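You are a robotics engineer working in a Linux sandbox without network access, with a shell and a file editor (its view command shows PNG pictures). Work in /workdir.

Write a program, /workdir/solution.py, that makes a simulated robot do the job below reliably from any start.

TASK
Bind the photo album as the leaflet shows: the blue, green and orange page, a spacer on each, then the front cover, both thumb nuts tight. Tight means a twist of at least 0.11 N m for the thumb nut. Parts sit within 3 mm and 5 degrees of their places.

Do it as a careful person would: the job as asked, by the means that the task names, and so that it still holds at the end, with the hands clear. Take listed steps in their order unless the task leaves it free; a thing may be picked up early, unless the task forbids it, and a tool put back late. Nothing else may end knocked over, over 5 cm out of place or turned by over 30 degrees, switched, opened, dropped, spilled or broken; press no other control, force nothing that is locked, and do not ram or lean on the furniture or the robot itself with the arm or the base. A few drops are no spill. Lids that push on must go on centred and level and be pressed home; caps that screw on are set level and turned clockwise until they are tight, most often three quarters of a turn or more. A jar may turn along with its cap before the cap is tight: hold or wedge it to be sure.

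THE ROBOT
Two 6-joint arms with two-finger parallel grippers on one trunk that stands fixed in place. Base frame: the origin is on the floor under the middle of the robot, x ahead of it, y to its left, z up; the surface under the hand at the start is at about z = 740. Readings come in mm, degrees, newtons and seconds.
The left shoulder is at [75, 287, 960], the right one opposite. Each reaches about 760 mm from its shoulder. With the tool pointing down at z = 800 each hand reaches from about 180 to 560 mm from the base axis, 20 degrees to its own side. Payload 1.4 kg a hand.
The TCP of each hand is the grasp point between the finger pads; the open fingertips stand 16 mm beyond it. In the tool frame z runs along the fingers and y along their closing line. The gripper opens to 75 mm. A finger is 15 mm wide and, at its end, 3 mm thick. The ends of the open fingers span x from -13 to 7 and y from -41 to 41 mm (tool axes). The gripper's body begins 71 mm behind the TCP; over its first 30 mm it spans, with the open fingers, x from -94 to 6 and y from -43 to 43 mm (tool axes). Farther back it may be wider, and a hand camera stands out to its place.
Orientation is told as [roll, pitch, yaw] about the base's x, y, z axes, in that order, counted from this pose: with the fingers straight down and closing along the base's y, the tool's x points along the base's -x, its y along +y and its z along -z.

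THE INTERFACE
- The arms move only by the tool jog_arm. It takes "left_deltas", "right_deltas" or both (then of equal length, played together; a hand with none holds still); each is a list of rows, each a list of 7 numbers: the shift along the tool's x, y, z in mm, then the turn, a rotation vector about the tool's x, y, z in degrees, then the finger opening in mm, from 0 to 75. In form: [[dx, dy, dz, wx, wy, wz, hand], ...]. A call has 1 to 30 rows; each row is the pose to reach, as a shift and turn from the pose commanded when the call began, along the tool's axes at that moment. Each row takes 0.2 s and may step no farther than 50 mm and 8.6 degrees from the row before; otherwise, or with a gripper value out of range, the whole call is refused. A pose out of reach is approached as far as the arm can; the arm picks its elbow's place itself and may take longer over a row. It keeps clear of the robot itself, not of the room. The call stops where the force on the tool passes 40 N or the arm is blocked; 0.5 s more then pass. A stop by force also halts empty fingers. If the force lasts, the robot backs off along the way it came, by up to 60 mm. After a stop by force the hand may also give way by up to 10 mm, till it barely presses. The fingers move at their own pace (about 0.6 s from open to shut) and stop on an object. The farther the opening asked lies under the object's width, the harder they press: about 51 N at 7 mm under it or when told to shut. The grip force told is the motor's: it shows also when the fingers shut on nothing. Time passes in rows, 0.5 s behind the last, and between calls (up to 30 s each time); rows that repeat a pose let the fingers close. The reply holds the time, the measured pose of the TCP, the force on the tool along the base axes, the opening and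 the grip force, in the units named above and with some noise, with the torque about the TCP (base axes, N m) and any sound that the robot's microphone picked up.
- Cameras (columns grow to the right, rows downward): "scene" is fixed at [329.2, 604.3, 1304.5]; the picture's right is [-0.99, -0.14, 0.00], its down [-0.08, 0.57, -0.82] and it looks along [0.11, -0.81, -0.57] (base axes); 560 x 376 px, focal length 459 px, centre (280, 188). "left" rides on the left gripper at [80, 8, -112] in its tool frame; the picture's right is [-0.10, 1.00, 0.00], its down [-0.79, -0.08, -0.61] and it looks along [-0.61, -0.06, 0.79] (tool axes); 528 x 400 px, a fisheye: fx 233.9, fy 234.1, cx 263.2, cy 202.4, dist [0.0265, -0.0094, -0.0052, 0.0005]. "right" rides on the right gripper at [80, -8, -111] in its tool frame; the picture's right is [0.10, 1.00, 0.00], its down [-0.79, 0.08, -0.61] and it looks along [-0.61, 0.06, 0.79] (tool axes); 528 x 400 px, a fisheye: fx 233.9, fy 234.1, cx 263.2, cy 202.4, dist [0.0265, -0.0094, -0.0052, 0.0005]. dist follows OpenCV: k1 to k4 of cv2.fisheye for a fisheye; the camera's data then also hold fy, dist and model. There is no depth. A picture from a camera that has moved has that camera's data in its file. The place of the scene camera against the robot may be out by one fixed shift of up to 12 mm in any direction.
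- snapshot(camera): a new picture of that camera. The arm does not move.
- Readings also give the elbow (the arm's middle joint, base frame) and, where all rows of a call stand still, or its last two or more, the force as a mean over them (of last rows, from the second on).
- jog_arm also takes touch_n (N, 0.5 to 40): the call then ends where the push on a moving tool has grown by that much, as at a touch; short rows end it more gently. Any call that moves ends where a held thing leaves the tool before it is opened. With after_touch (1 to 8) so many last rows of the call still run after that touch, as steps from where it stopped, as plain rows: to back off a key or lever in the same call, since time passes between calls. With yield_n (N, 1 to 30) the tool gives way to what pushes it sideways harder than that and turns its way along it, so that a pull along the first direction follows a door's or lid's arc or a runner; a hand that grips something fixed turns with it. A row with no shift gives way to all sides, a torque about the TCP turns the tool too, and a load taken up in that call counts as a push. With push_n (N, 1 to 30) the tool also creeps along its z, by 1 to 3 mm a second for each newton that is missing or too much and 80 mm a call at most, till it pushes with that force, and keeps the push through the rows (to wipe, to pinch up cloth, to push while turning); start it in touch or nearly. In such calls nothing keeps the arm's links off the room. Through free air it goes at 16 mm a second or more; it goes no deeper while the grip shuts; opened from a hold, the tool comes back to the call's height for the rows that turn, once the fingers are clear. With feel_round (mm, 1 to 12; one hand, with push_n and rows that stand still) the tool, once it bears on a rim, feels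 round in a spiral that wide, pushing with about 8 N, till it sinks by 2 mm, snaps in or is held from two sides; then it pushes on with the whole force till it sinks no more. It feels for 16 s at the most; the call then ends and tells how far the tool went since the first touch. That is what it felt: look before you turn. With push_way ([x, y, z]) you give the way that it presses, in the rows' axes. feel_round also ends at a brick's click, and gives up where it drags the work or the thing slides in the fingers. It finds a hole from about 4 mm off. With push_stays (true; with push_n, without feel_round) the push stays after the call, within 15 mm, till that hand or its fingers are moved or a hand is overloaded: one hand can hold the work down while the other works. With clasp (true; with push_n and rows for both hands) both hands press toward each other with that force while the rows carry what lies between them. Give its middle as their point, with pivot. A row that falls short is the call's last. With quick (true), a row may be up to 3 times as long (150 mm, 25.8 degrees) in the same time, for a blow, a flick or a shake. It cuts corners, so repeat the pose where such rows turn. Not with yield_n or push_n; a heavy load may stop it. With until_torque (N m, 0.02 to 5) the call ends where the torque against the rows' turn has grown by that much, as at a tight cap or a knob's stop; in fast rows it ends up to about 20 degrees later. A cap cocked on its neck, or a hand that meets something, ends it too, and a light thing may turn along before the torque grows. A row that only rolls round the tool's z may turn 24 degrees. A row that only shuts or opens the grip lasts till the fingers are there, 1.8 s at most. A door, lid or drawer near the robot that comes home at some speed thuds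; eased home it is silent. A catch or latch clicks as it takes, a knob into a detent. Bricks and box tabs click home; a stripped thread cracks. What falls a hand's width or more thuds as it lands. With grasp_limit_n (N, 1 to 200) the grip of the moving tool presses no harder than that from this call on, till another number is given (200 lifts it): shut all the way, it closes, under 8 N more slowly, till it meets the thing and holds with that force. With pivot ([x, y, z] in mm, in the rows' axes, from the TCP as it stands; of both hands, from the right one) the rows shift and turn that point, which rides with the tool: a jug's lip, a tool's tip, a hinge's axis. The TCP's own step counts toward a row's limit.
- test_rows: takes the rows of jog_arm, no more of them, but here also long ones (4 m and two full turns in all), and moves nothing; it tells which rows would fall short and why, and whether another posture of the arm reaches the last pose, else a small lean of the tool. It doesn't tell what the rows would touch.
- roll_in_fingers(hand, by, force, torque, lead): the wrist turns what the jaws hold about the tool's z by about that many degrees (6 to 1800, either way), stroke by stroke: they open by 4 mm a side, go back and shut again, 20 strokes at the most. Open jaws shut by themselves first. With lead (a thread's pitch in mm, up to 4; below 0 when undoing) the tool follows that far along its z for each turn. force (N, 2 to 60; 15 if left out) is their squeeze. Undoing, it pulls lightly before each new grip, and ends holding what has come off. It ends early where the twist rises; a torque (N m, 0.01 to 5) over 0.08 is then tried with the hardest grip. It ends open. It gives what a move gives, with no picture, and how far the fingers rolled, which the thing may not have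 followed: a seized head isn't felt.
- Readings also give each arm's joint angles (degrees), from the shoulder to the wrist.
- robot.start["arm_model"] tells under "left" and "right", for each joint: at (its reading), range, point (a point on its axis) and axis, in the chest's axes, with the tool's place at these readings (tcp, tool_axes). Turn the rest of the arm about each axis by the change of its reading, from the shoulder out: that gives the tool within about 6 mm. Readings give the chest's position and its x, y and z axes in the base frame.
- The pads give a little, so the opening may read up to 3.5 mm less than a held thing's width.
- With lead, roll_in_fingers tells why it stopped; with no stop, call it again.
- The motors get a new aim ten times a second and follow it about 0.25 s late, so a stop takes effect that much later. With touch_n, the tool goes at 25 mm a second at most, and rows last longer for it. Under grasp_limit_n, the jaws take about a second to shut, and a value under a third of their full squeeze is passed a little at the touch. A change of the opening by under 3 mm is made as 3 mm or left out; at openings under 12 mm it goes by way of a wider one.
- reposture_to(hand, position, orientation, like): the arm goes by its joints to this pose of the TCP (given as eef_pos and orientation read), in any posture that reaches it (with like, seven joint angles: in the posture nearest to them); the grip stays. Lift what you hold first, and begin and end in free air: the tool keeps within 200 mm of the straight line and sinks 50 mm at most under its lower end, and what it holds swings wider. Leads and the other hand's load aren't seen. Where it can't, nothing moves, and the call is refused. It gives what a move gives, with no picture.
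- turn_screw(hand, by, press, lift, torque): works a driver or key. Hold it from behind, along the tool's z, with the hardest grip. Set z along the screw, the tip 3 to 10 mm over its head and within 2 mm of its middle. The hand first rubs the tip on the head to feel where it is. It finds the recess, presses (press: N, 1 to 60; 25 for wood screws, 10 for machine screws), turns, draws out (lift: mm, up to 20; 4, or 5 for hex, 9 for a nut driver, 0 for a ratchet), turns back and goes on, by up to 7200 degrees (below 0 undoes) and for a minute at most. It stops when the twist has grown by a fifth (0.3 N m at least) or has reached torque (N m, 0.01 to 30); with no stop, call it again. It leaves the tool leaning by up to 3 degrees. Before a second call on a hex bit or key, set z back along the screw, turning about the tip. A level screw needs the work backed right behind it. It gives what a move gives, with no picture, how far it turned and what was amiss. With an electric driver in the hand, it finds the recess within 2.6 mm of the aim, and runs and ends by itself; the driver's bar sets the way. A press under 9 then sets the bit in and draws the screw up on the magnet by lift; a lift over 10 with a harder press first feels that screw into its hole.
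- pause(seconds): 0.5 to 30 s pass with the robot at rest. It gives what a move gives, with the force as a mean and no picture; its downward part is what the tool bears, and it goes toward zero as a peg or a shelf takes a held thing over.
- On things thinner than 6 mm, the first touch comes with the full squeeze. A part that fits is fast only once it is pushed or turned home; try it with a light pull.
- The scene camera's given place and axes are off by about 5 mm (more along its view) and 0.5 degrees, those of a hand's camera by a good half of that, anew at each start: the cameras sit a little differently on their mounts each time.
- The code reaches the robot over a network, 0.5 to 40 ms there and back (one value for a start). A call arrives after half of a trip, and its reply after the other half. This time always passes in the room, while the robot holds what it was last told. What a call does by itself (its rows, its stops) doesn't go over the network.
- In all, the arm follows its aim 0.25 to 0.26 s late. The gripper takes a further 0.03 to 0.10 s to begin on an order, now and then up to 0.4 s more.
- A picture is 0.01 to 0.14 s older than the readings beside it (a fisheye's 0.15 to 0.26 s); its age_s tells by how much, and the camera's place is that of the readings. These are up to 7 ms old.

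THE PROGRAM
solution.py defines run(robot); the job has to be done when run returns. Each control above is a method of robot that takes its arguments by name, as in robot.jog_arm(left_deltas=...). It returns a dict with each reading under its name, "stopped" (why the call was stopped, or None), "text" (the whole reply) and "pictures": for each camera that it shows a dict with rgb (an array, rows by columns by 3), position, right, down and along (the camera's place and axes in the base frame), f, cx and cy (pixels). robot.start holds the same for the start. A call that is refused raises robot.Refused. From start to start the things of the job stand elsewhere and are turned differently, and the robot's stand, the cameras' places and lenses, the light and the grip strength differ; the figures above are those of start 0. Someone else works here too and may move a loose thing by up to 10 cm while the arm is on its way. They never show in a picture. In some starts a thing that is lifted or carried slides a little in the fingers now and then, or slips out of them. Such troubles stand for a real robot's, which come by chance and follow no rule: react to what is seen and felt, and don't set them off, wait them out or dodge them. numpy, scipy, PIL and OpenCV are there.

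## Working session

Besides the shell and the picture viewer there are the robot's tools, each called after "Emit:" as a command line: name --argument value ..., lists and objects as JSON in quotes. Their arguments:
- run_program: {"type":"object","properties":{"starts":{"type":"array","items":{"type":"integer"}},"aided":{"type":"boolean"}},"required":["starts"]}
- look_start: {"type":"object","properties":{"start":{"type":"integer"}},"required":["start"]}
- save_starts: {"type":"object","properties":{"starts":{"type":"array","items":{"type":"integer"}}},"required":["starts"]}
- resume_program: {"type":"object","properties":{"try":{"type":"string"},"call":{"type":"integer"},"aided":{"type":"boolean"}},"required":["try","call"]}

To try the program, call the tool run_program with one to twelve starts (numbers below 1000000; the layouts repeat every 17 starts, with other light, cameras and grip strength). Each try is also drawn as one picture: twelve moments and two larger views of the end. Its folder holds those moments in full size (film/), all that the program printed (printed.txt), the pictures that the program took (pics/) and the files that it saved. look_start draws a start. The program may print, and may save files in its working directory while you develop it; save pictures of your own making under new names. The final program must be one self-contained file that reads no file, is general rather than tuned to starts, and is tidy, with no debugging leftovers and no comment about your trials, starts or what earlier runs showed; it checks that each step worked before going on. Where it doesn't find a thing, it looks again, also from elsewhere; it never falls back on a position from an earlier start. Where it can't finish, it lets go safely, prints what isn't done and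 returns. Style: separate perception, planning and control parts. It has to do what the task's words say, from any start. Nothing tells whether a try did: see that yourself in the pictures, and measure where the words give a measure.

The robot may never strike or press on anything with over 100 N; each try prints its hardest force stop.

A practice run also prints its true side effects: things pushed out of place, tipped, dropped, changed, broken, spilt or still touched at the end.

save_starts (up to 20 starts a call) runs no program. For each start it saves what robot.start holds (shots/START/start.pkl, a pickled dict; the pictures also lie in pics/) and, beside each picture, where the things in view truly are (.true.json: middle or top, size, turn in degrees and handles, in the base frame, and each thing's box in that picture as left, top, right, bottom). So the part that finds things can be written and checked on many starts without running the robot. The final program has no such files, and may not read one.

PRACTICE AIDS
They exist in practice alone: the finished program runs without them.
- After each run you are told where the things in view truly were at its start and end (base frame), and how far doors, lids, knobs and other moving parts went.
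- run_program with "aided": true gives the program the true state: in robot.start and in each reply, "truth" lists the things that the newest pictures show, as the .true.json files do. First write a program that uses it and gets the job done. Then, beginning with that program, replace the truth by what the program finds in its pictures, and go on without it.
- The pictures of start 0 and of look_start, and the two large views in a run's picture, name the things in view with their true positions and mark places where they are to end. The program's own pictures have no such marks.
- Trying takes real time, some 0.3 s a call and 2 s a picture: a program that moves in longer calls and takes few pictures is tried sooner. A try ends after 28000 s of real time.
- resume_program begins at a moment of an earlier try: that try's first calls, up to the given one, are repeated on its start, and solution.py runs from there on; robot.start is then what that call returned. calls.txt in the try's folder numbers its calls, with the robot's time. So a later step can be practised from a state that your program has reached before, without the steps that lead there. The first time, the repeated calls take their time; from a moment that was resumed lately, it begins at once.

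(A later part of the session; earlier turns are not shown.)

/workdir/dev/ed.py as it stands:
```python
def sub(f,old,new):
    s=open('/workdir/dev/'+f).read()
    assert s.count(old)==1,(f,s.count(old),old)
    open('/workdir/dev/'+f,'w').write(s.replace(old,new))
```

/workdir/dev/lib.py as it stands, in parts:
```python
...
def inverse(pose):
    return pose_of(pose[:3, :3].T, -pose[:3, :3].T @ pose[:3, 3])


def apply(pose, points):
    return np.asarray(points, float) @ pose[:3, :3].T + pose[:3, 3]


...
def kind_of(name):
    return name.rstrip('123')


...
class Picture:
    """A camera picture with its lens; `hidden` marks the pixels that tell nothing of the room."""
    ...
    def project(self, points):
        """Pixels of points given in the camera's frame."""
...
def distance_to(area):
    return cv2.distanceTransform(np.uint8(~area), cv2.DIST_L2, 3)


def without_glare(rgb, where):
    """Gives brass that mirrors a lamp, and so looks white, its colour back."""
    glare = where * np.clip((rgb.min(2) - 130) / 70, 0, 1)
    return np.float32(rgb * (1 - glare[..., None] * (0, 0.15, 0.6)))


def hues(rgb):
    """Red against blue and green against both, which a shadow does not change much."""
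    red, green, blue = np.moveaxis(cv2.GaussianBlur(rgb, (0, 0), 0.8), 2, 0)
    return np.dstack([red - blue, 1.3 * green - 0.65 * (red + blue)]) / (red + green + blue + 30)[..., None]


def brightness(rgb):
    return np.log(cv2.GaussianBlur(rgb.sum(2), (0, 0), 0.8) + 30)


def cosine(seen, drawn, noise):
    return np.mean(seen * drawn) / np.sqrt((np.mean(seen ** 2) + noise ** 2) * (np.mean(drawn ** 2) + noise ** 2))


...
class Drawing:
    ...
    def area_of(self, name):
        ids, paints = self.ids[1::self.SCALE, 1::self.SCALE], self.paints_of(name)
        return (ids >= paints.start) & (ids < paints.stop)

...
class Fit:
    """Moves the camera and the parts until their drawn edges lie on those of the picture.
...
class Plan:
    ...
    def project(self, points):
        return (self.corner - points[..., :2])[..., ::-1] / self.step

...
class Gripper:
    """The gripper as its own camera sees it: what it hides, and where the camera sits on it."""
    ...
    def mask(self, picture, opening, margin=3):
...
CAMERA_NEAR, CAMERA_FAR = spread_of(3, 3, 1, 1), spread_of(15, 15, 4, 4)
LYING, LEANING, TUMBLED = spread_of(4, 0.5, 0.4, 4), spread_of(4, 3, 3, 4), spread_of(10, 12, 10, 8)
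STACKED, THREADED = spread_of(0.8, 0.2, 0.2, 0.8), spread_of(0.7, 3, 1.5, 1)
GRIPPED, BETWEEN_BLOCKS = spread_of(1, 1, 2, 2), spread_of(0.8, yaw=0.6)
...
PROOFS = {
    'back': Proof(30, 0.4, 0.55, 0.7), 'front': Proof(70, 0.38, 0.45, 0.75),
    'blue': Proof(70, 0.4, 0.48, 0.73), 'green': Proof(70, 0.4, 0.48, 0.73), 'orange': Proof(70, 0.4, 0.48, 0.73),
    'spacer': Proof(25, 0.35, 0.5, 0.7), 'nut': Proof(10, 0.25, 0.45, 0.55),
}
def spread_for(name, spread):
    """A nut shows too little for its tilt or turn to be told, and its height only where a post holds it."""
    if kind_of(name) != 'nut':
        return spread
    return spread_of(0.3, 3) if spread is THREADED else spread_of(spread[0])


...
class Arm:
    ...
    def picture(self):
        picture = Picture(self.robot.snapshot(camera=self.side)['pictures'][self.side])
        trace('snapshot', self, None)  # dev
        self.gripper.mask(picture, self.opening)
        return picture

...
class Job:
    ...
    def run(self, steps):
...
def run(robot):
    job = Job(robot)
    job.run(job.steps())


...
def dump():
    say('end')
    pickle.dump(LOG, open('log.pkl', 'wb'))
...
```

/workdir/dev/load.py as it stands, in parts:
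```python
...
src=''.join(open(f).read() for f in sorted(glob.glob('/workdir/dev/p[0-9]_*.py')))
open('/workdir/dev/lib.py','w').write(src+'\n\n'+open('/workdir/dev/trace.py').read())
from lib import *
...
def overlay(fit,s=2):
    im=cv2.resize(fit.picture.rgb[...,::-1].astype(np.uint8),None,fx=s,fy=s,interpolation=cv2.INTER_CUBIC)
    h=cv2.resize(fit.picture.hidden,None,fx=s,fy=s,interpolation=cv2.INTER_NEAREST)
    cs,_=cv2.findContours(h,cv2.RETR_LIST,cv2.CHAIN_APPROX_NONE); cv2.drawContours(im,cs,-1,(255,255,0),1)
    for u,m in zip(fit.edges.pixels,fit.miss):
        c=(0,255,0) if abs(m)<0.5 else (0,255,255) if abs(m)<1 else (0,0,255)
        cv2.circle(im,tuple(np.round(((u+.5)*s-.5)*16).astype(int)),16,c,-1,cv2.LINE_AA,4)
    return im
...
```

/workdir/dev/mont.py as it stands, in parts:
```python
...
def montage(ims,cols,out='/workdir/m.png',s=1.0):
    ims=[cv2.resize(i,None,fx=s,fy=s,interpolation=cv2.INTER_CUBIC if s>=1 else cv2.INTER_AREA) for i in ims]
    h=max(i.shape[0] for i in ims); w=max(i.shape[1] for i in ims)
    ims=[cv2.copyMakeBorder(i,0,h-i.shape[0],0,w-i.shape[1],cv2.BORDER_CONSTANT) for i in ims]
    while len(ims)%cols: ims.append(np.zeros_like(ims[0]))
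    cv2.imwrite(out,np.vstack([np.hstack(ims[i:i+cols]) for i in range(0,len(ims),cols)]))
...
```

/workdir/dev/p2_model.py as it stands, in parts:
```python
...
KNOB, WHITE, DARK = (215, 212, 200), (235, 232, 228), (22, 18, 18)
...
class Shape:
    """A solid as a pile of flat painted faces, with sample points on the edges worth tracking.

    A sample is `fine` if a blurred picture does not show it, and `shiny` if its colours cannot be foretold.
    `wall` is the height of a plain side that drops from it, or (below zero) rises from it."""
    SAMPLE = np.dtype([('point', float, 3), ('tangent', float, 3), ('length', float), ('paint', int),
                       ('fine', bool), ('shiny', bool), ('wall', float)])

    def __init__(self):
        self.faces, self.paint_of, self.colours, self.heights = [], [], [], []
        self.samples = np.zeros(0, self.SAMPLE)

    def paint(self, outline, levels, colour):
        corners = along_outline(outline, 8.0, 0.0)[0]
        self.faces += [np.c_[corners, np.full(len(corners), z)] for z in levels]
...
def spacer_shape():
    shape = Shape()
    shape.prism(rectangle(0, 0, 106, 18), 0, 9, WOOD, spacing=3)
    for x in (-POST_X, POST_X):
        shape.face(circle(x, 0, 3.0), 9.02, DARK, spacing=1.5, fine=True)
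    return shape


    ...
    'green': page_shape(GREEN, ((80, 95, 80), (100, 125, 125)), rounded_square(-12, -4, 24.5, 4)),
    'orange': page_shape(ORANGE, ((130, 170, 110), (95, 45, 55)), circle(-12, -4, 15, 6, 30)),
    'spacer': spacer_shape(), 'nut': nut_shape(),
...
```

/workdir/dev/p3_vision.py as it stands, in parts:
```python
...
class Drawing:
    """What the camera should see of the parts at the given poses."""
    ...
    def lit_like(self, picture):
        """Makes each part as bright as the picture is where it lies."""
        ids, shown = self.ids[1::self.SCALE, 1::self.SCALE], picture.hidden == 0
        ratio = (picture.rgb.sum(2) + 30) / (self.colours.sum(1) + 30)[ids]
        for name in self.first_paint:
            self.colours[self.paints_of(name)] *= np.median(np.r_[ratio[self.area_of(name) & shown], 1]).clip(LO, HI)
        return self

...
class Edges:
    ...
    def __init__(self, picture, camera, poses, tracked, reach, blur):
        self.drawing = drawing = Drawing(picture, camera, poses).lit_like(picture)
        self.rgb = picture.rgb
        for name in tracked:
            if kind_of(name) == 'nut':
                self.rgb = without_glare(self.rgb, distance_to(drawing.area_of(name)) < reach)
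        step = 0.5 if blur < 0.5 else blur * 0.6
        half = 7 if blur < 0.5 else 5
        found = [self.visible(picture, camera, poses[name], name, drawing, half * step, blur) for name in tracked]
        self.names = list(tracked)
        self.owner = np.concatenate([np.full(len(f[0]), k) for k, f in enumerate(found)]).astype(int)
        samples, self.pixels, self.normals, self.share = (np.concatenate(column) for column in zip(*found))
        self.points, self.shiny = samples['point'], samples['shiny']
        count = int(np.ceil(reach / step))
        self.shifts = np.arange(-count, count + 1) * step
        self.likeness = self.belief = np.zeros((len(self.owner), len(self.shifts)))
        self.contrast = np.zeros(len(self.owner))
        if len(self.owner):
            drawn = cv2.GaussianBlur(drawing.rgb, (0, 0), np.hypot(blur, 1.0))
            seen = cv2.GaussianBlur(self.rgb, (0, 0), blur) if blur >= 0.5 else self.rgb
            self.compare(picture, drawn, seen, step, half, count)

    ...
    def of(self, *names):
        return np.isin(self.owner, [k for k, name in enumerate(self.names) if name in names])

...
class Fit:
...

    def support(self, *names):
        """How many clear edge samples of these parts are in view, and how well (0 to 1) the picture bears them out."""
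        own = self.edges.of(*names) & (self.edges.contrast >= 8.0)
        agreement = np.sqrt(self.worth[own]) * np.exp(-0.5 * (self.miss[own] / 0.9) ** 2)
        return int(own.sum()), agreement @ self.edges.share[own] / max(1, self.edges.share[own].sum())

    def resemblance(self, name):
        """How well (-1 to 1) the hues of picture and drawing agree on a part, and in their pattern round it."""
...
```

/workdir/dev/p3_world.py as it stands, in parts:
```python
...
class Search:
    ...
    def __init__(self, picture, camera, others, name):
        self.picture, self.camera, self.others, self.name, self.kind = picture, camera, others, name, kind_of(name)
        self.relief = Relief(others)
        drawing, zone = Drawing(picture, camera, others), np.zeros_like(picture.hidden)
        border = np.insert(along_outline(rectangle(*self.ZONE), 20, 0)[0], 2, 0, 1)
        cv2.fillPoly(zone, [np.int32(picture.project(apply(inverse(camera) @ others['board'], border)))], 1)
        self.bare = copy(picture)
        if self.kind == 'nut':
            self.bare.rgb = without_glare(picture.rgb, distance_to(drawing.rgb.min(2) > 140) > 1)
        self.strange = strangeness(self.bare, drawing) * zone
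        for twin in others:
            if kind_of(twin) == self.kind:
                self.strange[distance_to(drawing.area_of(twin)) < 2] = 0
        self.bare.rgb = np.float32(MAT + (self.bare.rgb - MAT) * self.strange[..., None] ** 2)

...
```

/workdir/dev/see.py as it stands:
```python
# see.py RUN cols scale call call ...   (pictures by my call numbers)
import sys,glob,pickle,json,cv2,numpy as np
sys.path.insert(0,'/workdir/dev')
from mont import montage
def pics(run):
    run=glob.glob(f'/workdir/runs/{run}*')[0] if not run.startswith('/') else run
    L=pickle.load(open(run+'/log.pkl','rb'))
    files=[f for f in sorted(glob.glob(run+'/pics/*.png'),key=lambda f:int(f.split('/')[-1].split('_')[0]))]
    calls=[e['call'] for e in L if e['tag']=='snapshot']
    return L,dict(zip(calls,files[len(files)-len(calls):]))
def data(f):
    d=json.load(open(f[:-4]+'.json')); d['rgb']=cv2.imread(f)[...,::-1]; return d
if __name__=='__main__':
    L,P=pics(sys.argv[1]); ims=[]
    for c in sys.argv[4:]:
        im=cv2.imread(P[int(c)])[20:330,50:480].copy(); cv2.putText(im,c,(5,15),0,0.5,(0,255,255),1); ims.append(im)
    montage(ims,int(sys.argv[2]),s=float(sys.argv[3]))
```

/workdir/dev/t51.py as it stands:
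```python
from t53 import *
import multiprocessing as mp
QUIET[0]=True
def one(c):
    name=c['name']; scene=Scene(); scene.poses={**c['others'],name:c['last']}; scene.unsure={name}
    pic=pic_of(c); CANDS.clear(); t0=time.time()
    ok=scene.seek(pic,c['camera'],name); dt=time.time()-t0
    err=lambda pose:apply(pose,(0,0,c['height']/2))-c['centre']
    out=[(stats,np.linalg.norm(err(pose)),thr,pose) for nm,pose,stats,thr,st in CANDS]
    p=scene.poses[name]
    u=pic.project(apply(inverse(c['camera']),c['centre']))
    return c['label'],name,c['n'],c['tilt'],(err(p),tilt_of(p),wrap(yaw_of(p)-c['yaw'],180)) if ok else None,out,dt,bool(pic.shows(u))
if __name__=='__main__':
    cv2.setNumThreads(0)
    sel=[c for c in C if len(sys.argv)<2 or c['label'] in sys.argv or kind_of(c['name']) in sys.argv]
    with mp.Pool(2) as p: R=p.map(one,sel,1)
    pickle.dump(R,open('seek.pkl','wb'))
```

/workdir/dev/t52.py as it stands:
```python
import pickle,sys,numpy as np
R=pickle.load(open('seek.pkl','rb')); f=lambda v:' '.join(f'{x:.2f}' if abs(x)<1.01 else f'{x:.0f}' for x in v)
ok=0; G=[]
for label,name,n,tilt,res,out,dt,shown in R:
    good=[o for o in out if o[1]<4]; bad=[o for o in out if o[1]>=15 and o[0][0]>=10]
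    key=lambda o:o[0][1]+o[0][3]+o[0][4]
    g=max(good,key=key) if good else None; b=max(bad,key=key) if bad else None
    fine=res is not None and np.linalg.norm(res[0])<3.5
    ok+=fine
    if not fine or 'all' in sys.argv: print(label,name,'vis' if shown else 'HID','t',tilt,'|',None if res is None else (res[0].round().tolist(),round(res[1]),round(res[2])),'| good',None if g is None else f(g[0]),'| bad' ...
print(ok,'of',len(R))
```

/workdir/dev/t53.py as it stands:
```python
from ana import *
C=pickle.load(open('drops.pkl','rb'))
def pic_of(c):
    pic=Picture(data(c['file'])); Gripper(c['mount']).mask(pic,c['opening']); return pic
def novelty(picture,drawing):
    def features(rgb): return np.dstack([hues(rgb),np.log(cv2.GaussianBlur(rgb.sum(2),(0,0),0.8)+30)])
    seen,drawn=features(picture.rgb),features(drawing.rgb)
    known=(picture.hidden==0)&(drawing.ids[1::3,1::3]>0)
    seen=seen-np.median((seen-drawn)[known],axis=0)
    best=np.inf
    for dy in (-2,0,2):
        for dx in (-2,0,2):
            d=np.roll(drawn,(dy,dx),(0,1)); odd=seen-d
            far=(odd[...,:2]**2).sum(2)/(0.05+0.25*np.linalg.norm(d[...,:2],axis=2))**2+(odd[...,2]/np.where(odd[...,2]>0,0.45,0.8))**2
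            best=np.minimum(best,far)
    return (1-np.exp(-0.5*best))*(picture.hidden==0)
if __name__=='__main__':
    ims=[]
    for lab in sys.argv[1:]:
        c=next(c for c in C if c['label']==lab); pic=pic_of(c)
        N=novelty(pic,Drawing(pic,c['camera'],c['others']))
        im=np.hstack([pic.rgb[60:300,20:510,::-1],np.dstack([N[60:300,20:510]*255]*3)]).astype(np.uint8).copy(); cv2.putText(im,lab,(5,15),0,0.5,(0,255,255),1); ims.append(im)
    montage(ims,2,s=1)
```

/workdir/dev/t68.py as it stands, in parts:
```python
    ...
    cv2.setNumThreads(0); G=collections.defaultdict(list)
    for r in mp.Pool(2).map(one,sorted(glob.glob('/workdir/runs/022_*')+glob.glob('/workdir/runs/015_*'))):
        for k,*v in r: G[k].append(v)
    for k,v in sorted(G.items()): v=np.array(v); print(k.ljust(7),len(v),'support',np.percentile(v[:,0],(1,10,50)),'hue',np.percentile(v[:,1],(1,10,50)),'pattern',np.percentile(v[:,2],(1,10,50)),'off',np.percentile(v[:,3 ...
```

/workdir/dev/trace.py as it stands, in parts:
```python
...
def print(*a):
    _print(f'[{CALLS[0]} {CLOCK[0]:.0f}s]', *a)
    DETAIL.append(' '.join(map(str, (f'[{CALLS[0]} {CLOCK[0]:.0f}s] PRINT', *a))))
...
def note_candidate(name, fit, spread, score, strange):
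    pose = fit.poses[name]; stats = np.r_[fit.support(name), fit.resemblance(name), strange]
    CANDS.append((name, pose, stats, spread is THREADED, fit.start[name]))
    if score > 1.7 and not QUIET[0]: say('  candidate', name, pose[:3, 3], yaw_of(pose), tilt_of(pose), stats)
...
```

```bash
cd /workdir/dev; export OMP_NUM_THREADS=1 OPENBLAS_NUM_THREADS=1; python - <<'E'
from ed import sub
sub('p2_model.py',"('fine', bool), ('shiny', bool), ('wall', float)])","('fine', bool), ('shiny', bool), ('hole', bool), ('wall', float)])")
sub('p2_model.py',"9.02, DARK, spacing=1.5, fine=True)","9.02, DARK, spacing=1.5, fine=True, hole=True)")
sub('p2_model.py',"((130, 170, 110), (95, 45, 55))","((140, 170, 130), (125, 90, 95))")
sub('p3_vision.py',"self.points, self.shiny = samples['point'], samples['shiny']","self.points, self.shiny, self.hole = samples['point'], samples['shiny'], samples['hole']")
sub('p3_vision.py','''    def support(self, *names):''','''    def support(self, *names, holes=False):''')
sub('p3_vision.py',"own = self.edges.of(*names) & (self.edges.contrast >= 8.0)","own = self.edges.of(*names) & (self.edges.contrast >= 8.0) & (self.edges.hole | (not holes))")
sub('trace.py',"fit.resemblance(name), strange]","fit.resemblance(name), strange, fit.support(name, holes=True)]")
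sub('p3_world.py',"drawing, zone = Drawing(picture, camera, others), np","drawing, zone = Drawing(picture, camera, others).lit_like(picture), np")
E
python t51.py spacer; python t52.py | cut -c1-170; cat > t71.py <<'E'
import pickle,numpy as np
np.set_printoptions(precision=2,suppress=True,linewidth=170)
R=pickle.load(open('seek.pkl','rb')); G=[];B=[]
for label,name,n,tilt,res,out,dt,shown in R:
    key=lambda o:o[0][1]+o[0][3]+o[0][4]
    good=[o for o in out if o[1]<2.5]; 
    if good: G.append(max(good,key=key)[0])
    seen=[]
    for o in sorted(out,key=key,reverse=True):
        if o[1]>8 and o[0][0]>=25 and o[0][1]>0.42 and o[0][3]>0.55 and o[0][4]>0.3 and not any(np.linalg.norm((o[3]-p)[:3,3])<10 for p in seen):
            seen.append(o[3]); print(label,o[0],round(o[1]),round(o[3][2,3]))
G=np.array(G); print(np.percentile(G,(0,5,15,50),axis=0))
E
python t71.py | tail -70
```

```text
105/88 spacer2 HID t 0 | ([5.0, 44.0, 1.0], 0, -17) | good None | bad ('100 0.78 0.94 0.93 0.99 24 0.32', 45) 10s
19174/194 spacer3 vis t 0 | None | good None | bad ('63 0.54 0.93 0.79 0.50 24 0.34', 268) 10s
19176/200 spacer3 vis t 0 | None | good 99 0.66 0.95 0.91 0.36 24 0.28 | bad ('10 0.75 0.93 0.92 0.30 0.00 0.00', 41) 10s
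21216/209 spacer3 vis t 0 | ([55.0, -10.0, -41.0], 1, -1) | good 59 0.63 0.95 0.83 0.42 24 0.42 | bad ('26 0.69 0.95 0.80 0.75 12 0.16', 69) 11s
21216/221 spacer3 vis t 13 | None | good 81 0.32 0.95 0.69 0.46 24 0.22 | bad ('60 0.55 0.95 0.76 0.38 24 0.37', 21) 11s
21216/223 spacer3 vis t 13 | None | good 52 0.21 0.95 0.55 0.50 12 0.06 | bad ('105 0.52 0.90 0.67 0.52 24 0.25', 217) 11s
21216/225 spacer3 vis t 13 | None | good 49 0.54 0.95 0.60 0.44 12 0.43 | bad ('105 0.51 0.89 0.68 0.56 24 0.36', 215) 11s
21216/228 spacer3 vis t 13 | None | good None | bad ('82 0.30 0.94 0.52 0.62 24 0.13', 21) 12s
21216/230 spacer3 vis t 13 | ([3.0, 1.0, -5.0], 12, 0) | good 85 0.49 0.95 0.78 0.44 24 0.20 | bad ('23 0.49 0.96 0.89 0.04 7 0.19', 72) 12s
21216/232 spacer3 vis t 13 | ([4.0, 1.0, -6.0], 12, 0) | good 71 0.38 0.95 0.80 0.37 24 0.04 | bad ('41 0.39 0.96 0.85 0.11 10 0.15', 72) 12s
21216/234 spacer3 vis t 13 | ([5.0, 1.0, -7.0], 12, 0) | good 68 0.37 0.95 0.72 0.46 24 0.34 | bad ('69 0.27 0.95 0.73 0.33 24 0.06', 19) 12s
35 of 46
19170/140 [100.     0.59   0.91   0.83   0.81  24.     0.  ] 15 764
19174/194 [63.    0.54  0.93  0.79  0.5  24.    0.34] 268 755
19174/194 [62.    0.45  0.92  0.71  0.42 24.    0.18] 249 757
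19176/131 [106.     0.58   0.94   0.91   0.88  24.     0.32] 13 779
19176/131 [101.     0.58   0.94   0.84   0.86  24.     0.  ] 14 765
19176/131 [106.     0.44   0.94   0.82   0.89  24.     0.03] 20 788
19176/131 [106.     0.43   0.92   0.81   0.75  24.     0.04] 27 784
19176/131 [100.     0.46   0.9    0.57   0.63  24.     0.14] 54 766
19176/200 [92.    0.64  0.94  0.89  0.39 24.    0.31] 9 772
19176/200 [67.    0.57  0.95  0.89  0.33 24.    0.32] 14 791
19176/200 [47.    0.49  0.95  0.87  0.39 24.    0.03] 12 789
19176/200 [61.    0.48  0.88  0.74  0.47 24.    0.27] 262 758
19176/200 [59.    0.43  0.88  0.57  0.47 24.    0.19] 251 755
19177/93 [106.     0.53   0.92   0.88   0.9   24.     0.  ] 12 752
19177/93 [99.    0.56  0.93  0.83  0.92 24.    0.03] 18 750
19177/93 [100.     0.44   0.87   0.81   0.79  24.     0.33] 35 788
19177/93 [105.     0.43   0.84   0.79   0.75  24.     0.24] 43 790
21204/63 [100.     0.63   0.91   0.8    0.87  24.     0.  ] 13 746
21204/63 [100.     0.62   0.89   0.7    0.81  24.     0.03] 27 747
21204/63 [106.     0.45   0.9    0.84   0.82  24.     0.23] 36 780
21204/63 [106.     0.43   0.88   0.78   0.75  24.     0.06] 60 803
21205/65 [100.     0.6    0.93   0.89   0.87  24.     0.01] 13 751
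21205/65 [106.     0.48   0.9    0.84   0.84  24.     0.11] 51 803
21205/65 [106.     0.43   0.92   0.78   0.89  24.     0.05] 41 795
21205/65 [100.     0.46   0.91   0.67   0.66  24.     0.  ] 47 752
21206/77 [100.     0.78   0.91   0.89   0.99  24.     0.19] 9 749
21206/77 [106.     0.67   0.89   0.91   0.92  24.     0.02] 8 751
21206/77 [106.     0.48   0.86   0.88   0.88  24.     0.45] 27 780
21206/77 [106.     0.43   0.71   0.78   0.72  24.     0.03] 40 795
21207/89 [50.    0.5   0.92  0.88  0.95 12.    0.04] 9 749
21207/89 [57.    0.56  0.88  0.82  0.8  12.    0.23] 42 786
21207/89 [63.    0.49  0.89  0.85  0.8  12.    0.  ] 13 750
21207/89 [60.    0.52  0.86  0.8   0.73 12.    0.  ] 42 781
21207/89 [73.    0.49  0.87  0.82  0.7  18.    0.22] 23 751
21207/89 [60.    0.45  0.81  0.69  0.68 12.    0.04] 75 811
21211/74 [100.     0.53   0.95   0.85   0.96  24.     0.02] 9 746
21211/74 [106.     0.43   0.94   0.81   0.85  24.     0.07] 58 802
21211/74 [100.     0.49   0.94   0.64   0.84  24.     0.01] 16 746
21211/83 [56.    0.42  0.92  0.68  0.72 12.    0.07] 69 799
21212/172 [100.     0.65   0.92   0.83   0.88  24.     0.  ] 11 748
21212/172 [106.     0.57   0.91   0.76   0.85  24.     0.06] 21 749
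21212/172 [106.     0.46   0.91   0.83   0.84  24.     0.07] 21 769
21212/172 [106.     0.43   0.9    0.82   0.76  24.     0.19] 42 784
21212/172 [106.     0.48   0.87   0.73   0.71  24.     0.03] 69 811
21216/129 [100.     0.64   0.93   0.79   0.88  24.     0.  ] 11 746
21216/129 [106.     0.58   0.92   0.71   0.81  24.     0.02] 26 747
21216/129 [100.     0.55   0.91   0.72   0.73  24.     0.  ] 37 747
21216/209 [26.    0.69  0.95  0.8   0.75 12.    0.16] 69 747
21216/209 [30.    0.53  0.94  0.85  0.72 12.    0.12] 36 770
21216/209 [56.    0.45  0.95  0.79  0.52 24.    0.08] 17 784
21216/209 [69.    0.42  0.95  0.76  0.37 24.    0.07] 16 789
21216/209 [82.    0.44  0.95  0.66  0.42 24.    0.22] 30 802
21216/221 [60.    0.55  0.95  0.76  0.38 24.    0.37] 21 803
21216/223 [105.     0.52   0.9    0.67   0.52  24.     0.25] 217 760
21216/225 [105.     0.51   0.89   0.68   0.56  24.     0.36] 215 760
21216/230 [91.    0.5   0.95  0.81  0.35 24.    0.1 ] 10 786
21216/232 [88.    0.49  0.95  0.8   0.39 24.    0.22] 15 801
21216/232 [68.    0.51  0.95  0.79  0.36 24.    0.06] 10 786
21216/234 [92.    0.65  0.95  0.8   0.41 24.    0.56] 8 782
21216/234 [99.    0.48  0.95  0.81  0.35 24.    0.06] 10 786
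21218/201 [72.    0.5   0.94  0.8   0.51 24.    0.07] 11 789
21218/201 [53.    0.47  0.95  0.73  0.46 24.    0.16] 15 798
21220/96 [106.     0.61   0.91   0.79   0.88  24.     0.  ] 13 746
21220/96 [100.     0.64   0.9    0.75   0.84  24.     0.  ] 15 743
21220/96 [106.     0.49   0.9    0.86   0.83  24.     0.39] 34 779
21220/96 [106.     0.44   0.87   0.75   0.73  24.     0.05] 59 803
[[30.    0.36  0.87  0.6   0.36 11.    0.03]
 [53.    0.4   0.91  0.8   0.37 12.    0.04]
 [63.    0.56  0.92  0.84  0.45 12.    0.33]
 [96.    0.73  0.94  0.93  0.98 24.    0.45]]
```

```bash
cd /workdir/dev; export OMP_NUM_THREADS=1 OPENBLAS_NUM_THREADS=1; python - <<'E'
from ed import sub
sub('p2_model.py',"('fine', bool), ('shiny', bool), ('hole', bool), ('wall', float)])","('fine', bool), ('shiny', bool), ('wall', float)])")
sub('p2_model.py',"9.02, DARK, spacing=1.5, fine=True, hole=True)","9.02, DARK, spacing=1.5, fine=True)")
sub('p3_vision.py',"self.points, self.shiny, self.hole = samples['point'], samples['shiny'], samples['hole']","self.points, self.shiny = samples['point'], samples['shiny']")
sub('p3_vision.py','''    def support(self, *names, holes=False):''','''    def support(self, *names):''')
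sub('p3_vision.py'," & (self.edges.hole | (not holes))","")
sub('trace.py',"fit.resemblance(name), strange, fit.support(name, holes=True)]","fit.resemblance(name), strange]")
E
python t51.py; cp seek.pkl seek_v22a.pkl; python t52.py | cut -c1-150 | tail -25
```

```text
Still running in the background as job /tmp/bash_jobs.1000/f4647bf6242c (pid 8863).
```

```bash
cd /workdir/dev; cat > t72.py <<'E'
from t53 import *
import multiprocessing as mp
R={r[0]:r for r in pickle.load(open('seek.pkl','rb'))}
def feats(rgb,w):
    l=brightness(rgb); return np.dstack([hues(rgb),w*(l-cv2.GaussianBlur(l,(0,0),4))])
def one(c):
    name=c['name']; pic=pic_of(c); out=R[c['label']][5]; key=lambda o:o[0][1]+o[0][3]
    u0=pic.project(apply(inverse(c['camera']),c['centre'])); rows=[]; seen=[]
    without=Drawing(pic,c['camera'],c['others']).lit_like(pic); ws=(0,0.15,0.3)
    for o in sorted(out,key=key,reverse=True):
        if o[0][0]<PROOFS[kind_of(name)].count or o[0][1]<0.4 or o[0][3]<0.5: continue
        u=pic.project(apply(inverse(c['camera'])@o[3],(0,0,c['height']/2)))
        good=o[1]<3.5; bad=np.linalg.norm(u-u0)>25
        if not(good or bad) or any(np.linalg.norm((o[3]-p)[:3,3])<10 for p in seen): continue
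        seen.append(o[3]); d=Drawing(pic,c['camera'],{**c['others'],name:o[3]}).lit_like(pic); area=d.area_of(name)
        around=(pic.hidden==0)&(distance_to(area)<2+0.2*np.sqrt(area.sum()))
        rgb=without_glare(pic.rgb,distance_to(area)<3) if kind_of(name)=='nut' else pic.rgb
        g=[]
        for w in ws:
            S,A,B=(feats(x,w)[around] for x in (rgb,d.rgb,without.rgb)); S,A,B=(x-x.mean(0) for x in (S,A,B))
            g+=[cosine(S,A,0.01),cosine(S,A,0.01)-cosine(S,B,0.01),cosine(S-B,A-B,0.01)]
        rows.append((c['label'],kind_of(name),good,np.r_[o[0],g]))
    return rows
if __name__=='__main__':
    cv2.setNumThreads(0)
    rows=sum(mp.Pool(2).map(one,[c for c in C if c['label'] in R],1),[]); pickle.dump(rows,open('gain.pkl','wb'))
E
sleep 200; cat /tmp/bash_jobs.1000/f4647bf6242c/stdout
```

```text
105/88 spacer2 HID t 0 | ([5.0, 44.0, 1.0], 0, -17) | good None | bad ('100 0.78 0.94 0.93 0.99', 45) 11s
109/62 nut1 vis t 180 | ([-4.0, 1.0, 0.0], 0, 27) | good None | bad ('33 0.55 0.96 0.89 0.88', 50) 6s
109/65 nut1 vis t 180 | ([-5.0, 2.0, 0.0], 0, 27) | good None | bad ('50 0.54 0.92 0.90 0.86', 58) 6s
109/68 nut1 vis t 180 | ([-3.0, 2.0, 0.0], 0, 27) | good None | bad ('38 0.52 0.92 0.86 0.84', 128) 6s
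110/131 orange vis t 25 | None | good None | bad ('48 0.26 0.95 0.64 0.90', 17) 12s
19/135 green vis t 0 | None | good 46 0.72 0.88 0.89 0.89 | bad ('78 0.33 0.88 0.82 0.84', 40) 12s
2/51 nut1 HID t 180 | None | good 9 0.66 0.96 0.82 0.91 | bad ('40 0.60 0.83 0.35 0.90', 389) 6s
19170/188 orange HID t 33 | ([-1.0, -5.0, 5.0], 31, 1) | good None | bad ('202 0.45 0.96 0.72 0.71', 16) 11s
19174/194 spacer3 vis t 0 | None | good None | bad ('63 0.54 0.93 0.79 0.50', 268) 9s
19176/200 spacer3 vis t 0 | None | good 99 0.66 0.95 0.91 0.36 | bad ('10 0.75 0.93 0.92 0.30', 41) 8s
21205/315 nut2 vis t 90 | ([5.0, 1.0, -3.0], 0, 23) | good 50 0.50 0.97 0.76 0.81 | bad ('50 0.39 0.96 0.68 0.68', 40) 5s
21207/187 orange vis t 33 | ([-2.0, -5.0, 7.0], 31, 1) | good None | bad ('212 0.42 0.96 0.74 0.80', 18) 11s
21216/209 spacer3 vis t 0 | ([55.0, -10.0, -41.0], 1, -1) | good 59 0.63 0.95 0.83 0.42 | bad ('26 0.69 0.95 0.80 0.75', 69) 9s
21216/221 spacer3 vis t 13 | None | good 81 0.32 0.95 0.69 0.46 | bad ('60 0.55 0.95 0.76 0.38', 21) 9s
21216/223 spacer3 vis t 13 | None | good 52 0.21 0.95 0.55 0.50 | bad ('105 0.52 0.90 0.67 0.52', 217) 8s
21216/225 spacer3 vis t 13 | None | good 49 0.54 0.95 0.60 0.44 | bad ('105 0.51 0.89 0.68 0.56', 215) 8s
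21216/228 spacer3 vis t 13 | None | good None | bad ('82 0.30 0.94 0.52 0.62', 21) 9s
21216/230 spacer3 vis t 13 | ([3.0, 1.0, -5.0], 12, 0) | good 85 0.49 0.95 0.78 0.44 | bad ('23 0.49 0.96 0.89 0.04', 72) 9s
21216/232 spacer3 vis t 13 | ([4.0, 1.0, -6.0], 12, 0) | good 71 0.38 0.95 0.80 0.37 | bad ('41 0.39 0.96 0.85 0.11', 72) 9s
21216/234 spacer3 vis t 13 | ([5.0, 1.0, -7.0], 12, 0) | good 68 0.37 0.95 0.72 0.46 | bad ('69 0.27 0.95 0.73 0.33', 19) 10s
124 of 144
```

```bash
cd /workdir/dev; export OMP_NUM_THREADS=1 OPENBLAS_NUM_THREADS=1; python t72.py; cat > t73.py <<'E'
import pickle,numpy as np
np.set_printoptions(precision=2,suppress=True,linewidth=170)
rows=pickle.load(open('gain.pkl','rb'))
print('count support hue pattern strange | w=0: pat gain diffcos | .15 | .3')
for kinds in (('spacer',),('nut',),('blue','green','orange','front')):
    G=np.array([r[3] for r in rows if r[1] in kinds and r[2]]); B=np.array([r[3] for r in rows if r[1] in kinds and not r[2]])
    print(kinds,len(G),len(B)); print(np.percentile(G,(0,5,15,50),axis=0))
    if len(B): print(np.percentile(B,(50,85,95,100),axis=0))
for r in rows:
    if r[1]=='spacer' and (r[2] and r[3][10]<0.7 or not r[2] and r[3][10]>0.4): print(r[0],r[2],r[3])
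E
python t73.py
```

```text
count support hue pattern strange | w=0: pat gain diffcos | .15 | .3
('spacer',) 39 35
[[30.    0.49  0.87  0.6   0.36  0.6   0.11  0.58  0.59  0.11  0.57  0.57  0.12  0.56]
 [40.8   0.54  0.91  0.81  0.44  0.8   0.14  0.7   0.77  0.14  0.68  0.7   0.15  0.64]
 [60.4   0.59  0.92  0.9   0.9   0.89  0.47  0.87  0.87  0.47  0.85  0.78  0.46  0.78]
 [96.    0.73  0.94  0.94  0.98  0.92  0.92  0.92  0.91  0.88  0.9   0.85  0.81  0.85]]
[[ 71.     0.51   0.92   0.73   0.66   0.71   0.46   0.62   0.7    0.45   0.61   0.67   0.42   0.57]
 [100.     0.64   0.94   0.86   0.9    0.85   0.81   0.81   0.83   0.77   0.78   0.77   0.71   0.73]
 [106.     0.75   0.95   0.93   0.99   0.91   0.91   0.91   0.9    0.89   0.9    0.86   0.84   0.86]
 [106.     0.78   0.96   0.93   0.99   0.92   0.92   0.92   0.9    0.9    0.9    0.89   0.88   0.89]]
('nut',) 49 49
[[27.    0.5   0.94  0.62  0.69  0.62  0.26  0.62  0.61  0.26  0.61  0.6   0.28  0.6 ]
 [30.6   0.67  0.95  0.71  0.81  0.7   0.37  0.75  0.68  0.37  0.73  0.65  0.38  0.66]
 [37.    0.7   0.96  0.81  0.89  0.81  0.6   0.81  0.76  0.58  0.76  0.7   0.54  0.71]
 [49.    0.79  0.97  0.9   0.96  0.89  0.85  0.9   0.86  0.83  0.87  0.81  0.76  0.81]]
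[[41.    0.49  0.92  0.64  0.72  0.57  0.43  0.58  0.56  0.43  0.57  0.56  0.33  0.54]
 [49.    0.6   0.96  0.76  0.84  0.74  0.71  0.7   0.73  0.6   0.7   0.7   0.53  0.69]
 [51.2   0.71  0.97  0.85  0.91  0.83  0.83  0.79  0.8   0.76  0.79  0.76  0.61  0.76]
 [55.    0.81  0.97  0.87  0.96  0.85  1.12  0.82  0.84  1.07  0.79  0.83  0.97  0.78]]
('blue', 'green', 'orange', 'front') 41 0
[[ 94.     0.58   0.74   0.82   0.78   0.81   0.19   0.76   0.8    0.19   0.74   0.7    0.19   0.68]
 [125.     0.6    0.86   0.84   0.79   0.84   0.25   0.78   0.82   0.24   0.77   0.75   0.24   0.71]
 [140.     0.65   0.88   0.87   0.8    0.86   0.32   0.82   0.83   0.32   0.81   0.77   0.3    0.76]
 [197.     0.72   0.93   0.9    0.86   0.89   0.59   0.89   0.88   0.58   0.87   0.84   0.55   0.82]]
105/82 False [65.    0.74  0.94  0.93  0.99  0.92  0.91  0.92  0.9   0.89  0.9   0.86  0.85  0.86]
105/82 False [71.    0.62  0.94  0.86  0.9   0.86  0.87  0.86  0.83  0.84  0.84  0.77  0.75  0.77]
105/82 False [70.    0.6   0.92  0.72  0.77  0.71  0.68  0.72  0.69  0.63  0.7   0.64  0.53  0.64]
105/82 False [71.    0.51  0.93  0.66  0.8   0.65  0.65  0.65  0.63  0.62  0.63  0.57  0.55  0.57]
105/85 False [58.    0.75  0.94  0.93  0.99  0.92  0.92  0.92  0.9   0.89  0.9   0.85  0.83  0.85]
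105/85 False [41.    0.67  0.94  0.84  0.9   0.83  0.84  0.83  0.8   0.8   0.8   0.73  0.71  0.73]
105/85 False [49.    0.69  0.93  0.81  0.86  0.81  0.81  0.81  0.78  0.77  0.78  0.7   0.68  0.7 ]
105/85 False [43.    0.64  0.94  0.8   0.99  0.79  0.78  0.79  0.77  0.76  0.77  0.73  0.71  0.73]
105/85 False [65.    0.53  0.94  0.79  0.89  0.78  0.81  0.79  0.75  0.74  0.75  0.67  0.58  0.67]
105/85 False [59.    0.54  0.92  0.68  0.68  0.68  0.68  0.71  0.65  0.63  0.68  0.59  0.5   0.61]
105/88 False [100.     0.78   0.94   0.93   0.99   0.91   0.9    0.91   0.9    0.9    0.9    0.89   0.88   0.89]
105/88 False [100.     0.6    0.94   0.8    0.91   0.79   0.78   0.79   0.77   0.76   0.77   0.7    0.7    0.7 ]
105/88 False [82.    0.63  0.93  0.69  0.84  0.69  0.7   0.71  0.67  0.65  0.69  0.63  0.55  0.64]
105/88 False [106.     0.46   0.92   0.79   0.8    0.78   0.78   0.78   0.76   0.75   0.76   0.69   0.68   0.69]
105/88 False [106.     0.48   0.91   0.71   0.72   0.7    0.7    0.71   0.68   0.66   0.69   0.63   0.57   0.63]
105/88 False [106.     0.41   0.92   0.76   0.8    0.75   0.72   0.77   0.73   0.67   0.74   0.68   0.57   0.69]
109/126 False [36.    0.57  0.88  0.76  0.37  0.75 -0.05  0.5   0.73 -0.05  0.46  0.67 -0.04  0.4 ]
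109/126 False [47.    0.43  0.88  0.71  0.35  0.7  -0.05  0.48  0.67 -0.05  0.44  0.6  -0.04  0.36]
19174/194 False [63.    0.54  0.93  0.79  0.5   0.78  0.01  0.6   0.76  0.01  0.58  0.73  0.01  0.55]
19174/194 False [79.    0.41  0.91  0.81  0.39  0.81 -0.06  0.58  0.8  -0.05  0.57  0.77 -0.05  0.54]
19174/194 False [65.    0.43  0.91  0.73  0.36  0.71 -0.11  0.47  0.7  -0.11  0.46  0.67 -0.1   0.44]
19176/131 False [100.     0.46   0.9    0.57   0.63   0.55   0.2    0.52   0.54   0.2    0.51   0.52   0.18   0.48]
19176/200 False [61.    0.48  0.88  0.74  0.47  0.73 -0.06  0.51  0.7  -0.06  0.49  0.65 -0.06  0.45]
21205/65 False [100.     0.46   0.91   0.67   0.66   0.67   0.53   0.65   0.66   0.53   0.64   0.64   0.5    0.62]
21206/77 False [100.     0.42   0.77   0.6    0.58   0.59   0.46   0.56   0.59   0.45   0.55   0.56   0.42   0.53]
21216/129 False [100.     0.55   0.91   0.72   0.73   0.71   0.2    0.62   0.7    0.2    0.61   0.68   0.18   0.58]
21216/223 False [105.     0.52   0.9    0.67   0.52   0.66  -0.11   0.41   0.65  -0.1    0.41   0.62  -0.09   0.4 ]
21216/225 False [105.     0.51   0.89   0.68   0.56   0.67  -0.1    0.43   0.65  -0.1    0.42   0.61  -0.08   0.41]
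21216/225 True [49.    0.54  0.95  0.6   0.44  0.6   0.13  0.58  0.59  0.14  0.57  0.57  0.16  0.56]
21216/230 True [85.    0.49  0.95  0.78  0.44  0.77  0.15  0.68  0.75  0.14  0.66  0.7   0.14  0.63]
21218/201 True [78.    0.57  0.95  0.82  0.45  0.81  0.11  0.7   0.79  0.11  0.68  0.75  0.12  0.64]
```

```bash
cd /workdir/dev; export OMP_NUM_THREADS=1 OPENBLAS_NUM_THREADS=1; cat > t74.py <<'E'
from ana import *
import multiprocessing as mp, lib
def refit2(P,e):
    pic=Picture(data(P[e['call']])); Gripper(e['mount']).mask(pic,e['opening'])
    poses={k:v for k,v in e['before'].items() if k!='camera'}
    spread={'camera':CAMERA_NEAR,**{n:spread_for(n,GRIPPED if n==e['held'] else BETWEEN_BLOCKS if n=='back' else LYING if poses[n][2,3]<757 else THREADED) for n in e['stats']}}
    return Fit(pic,e['before']['camera'],poses,spread,Fit.COARSE,held=e['held'])
def one(run):
    L,P=pics(run); R=[]
    looks=[e for e in L if e['tag']=='look' and e['room'][1]>0.45 and e['needed'] and all(e['stats'][n][1]>0.3 for n in e['needed'])]
    for e in looks[::9]:
        n=next((n for n in e['stats'] if kind_of(n)=='spacer'),None)
        if n:
            f=refit2(P,e)
            if f.support(n)[1]<0.45:
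                u=f.picture.project(apply(inverse(f.camera),f.poses[n][:3,3])); x=int(np.clip(u[0],100,428))
                im=np.hstack([overlay(f,1)[:260,x-80:x+80],f.edges.drawing.rgb[:260,x-80:x+80,::-1].clip(0,255).astype(np.uint8)])
                cv2.putText(im,f"{run[-3:]}/{e['call']} {e['stats'][n][1]:.2f}>{f.support(n)[1]:.2f}",(3,250),0,0.5,(0,255,255),1); R.append(im)
    return R
if __name__=='__main__':
    cv2.setNumThreads(0)
    montage(sum(mp.Pool(2).map(one,sorted(glob.glob('/workdir/runs/022_*')+glob.glob('/workdir/runs/015_*'))),[])[:12],4,s=1)
E
python t74.py
```

```text
(no output)
```

View /workdir/m.png

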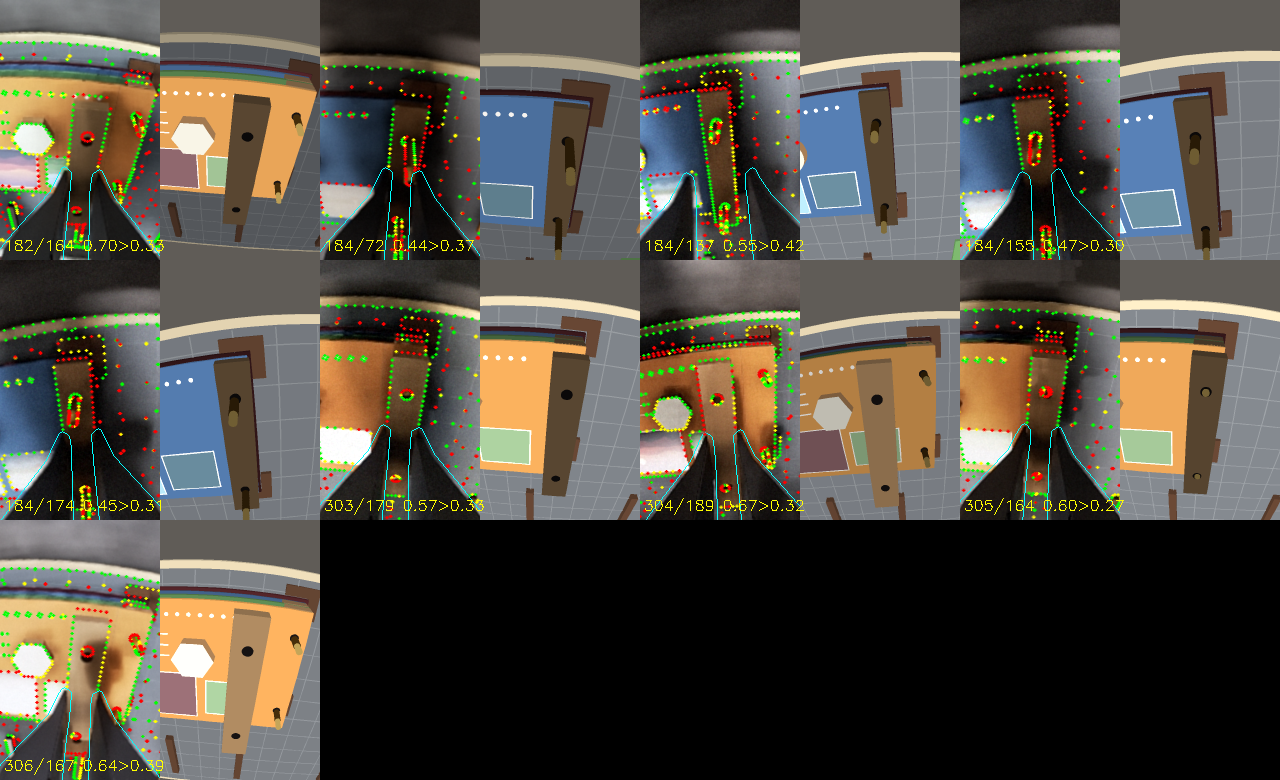

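```bash
cd /workdir/dev; export OMP_NUM_THREADS=1 OPENBLAS_NUM_THREADS=1; cp old/v21/p1_geom.py old/v21/p3_vision.py old/v21/p3_world.py .; cp p2_model.py /tmp/p2_new.py
sed -i 's/looks\[::9\]/looks[::3]/; s/Fit.COARSE,held/Fit.MEDIUM,held/; s/(50,90,100)))/(50,90,99)),"weak",(v[:,0]<0.42).sum(),"far",(v[:,3]>1.5).sum())/' t68.py
echo NEW; python t68.py | cut -c8-; cp old/v21/p2_model.py .; echo OLD; python t68.py | cut -c8-
```

```text
NEW
back    125 support [0.   0.27 0.6 ] hue [0.13 0.71 0.89] pattern [0.53 0.77 0.9 ] off [0.04 0.16 0.32] weak 19 far 0
blue    88 support [0.3  0.64 0.71] hue [0.88 0.91 0.93] pattern [0.82 0.88 0.91] off [0.06 0.2  3.11] weak 2 far 2
front   85 support [0.58 0.6  0.67] hue [0.96 0.96 0.97] pattern [0.86 0.89 0.91] off [0.07 0.21 0.56] weak 0 far 0
green   73 support [0.37 0.62 0.7 ] hue [0.85 0.88 0.92] pattern [0.85 0.89 0.92] off [0.07 0.23 3.48] weak 2 far 2
nut     125 support [0.35 0.55 0.74] hue [0.89 0.94 0.97] pattern [0.7  0.78 0.89] off [0.03 0.13 0.55] weak 3 far 1
orange  73 support [0.53 0.68 0.74] hue [0.95 0.96 0.96] pattern [0.82 0.89 0.92] off [0.08 0.22 1.13] weak 1 far 1
room    703 support [0.51 0.59 0.66] hue [0. 0. 0.] pattern [0. 0. 0.] off [0.26 0.74 1.41] weak 3 far 7
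spacer  259 support [0.28 0.54 0.72] hue [0.92 0.94 0.95] pattern [0.79 0.88 0.93] off [0.25 0.71 2.53] weak 6 far 11
OLD
back    125 support [0.   0.32 0.6 ] hue [0.17 0.73 0.89] pattern [0.44 0.73 0.87] off [0.04 0.13 0.33] weak 18 far 0
blue    88 support [0.53 0.61 0.67] hue [0.9  0.92 0.94] pattern [0.85 0.89 0.92] off [0.04 0.18 1.02] weak 1 far 1
front   85 support [0.56 0.58 0.66] hue [0.96 0.97 0.97] pattern [0.86 0.89 0.91] off [0.04 0.12 0.45] weak 0 far 0
green   73 support [0.35 0.58 0.65] hue [0.84 0.89 0.93] pattern [0.84 0.89 0.92] off [0.04 0.27 3.51] weak 2 far 3
nut     125 support [0.37 0.55 0.71] hue [0.91 0.95 0.98] pattern [0.69 0.76 0.87] off [0.02 0.08 0.4 ] weak 2 far 1
orange  73 support [0.46 0.63 0.69] hue [0.94 0.96 0.97] pattern [0.79 0.88 0.91] off [0.05 0.16 1.08] weak 1 far 1
room    703 support [0.49 0.56 0.62] hue [0. 0. 0.] pattern [0. 0. 0.] off [0.15 0.72 1.49] weak 2 far 6
spacer  259 support [0.42 0.57 0.71] hue [0.92 0.94 0.95] pattern [0.77 0.86 0.92] off [0.23 0.74 2.49] weak 3 far 10
```

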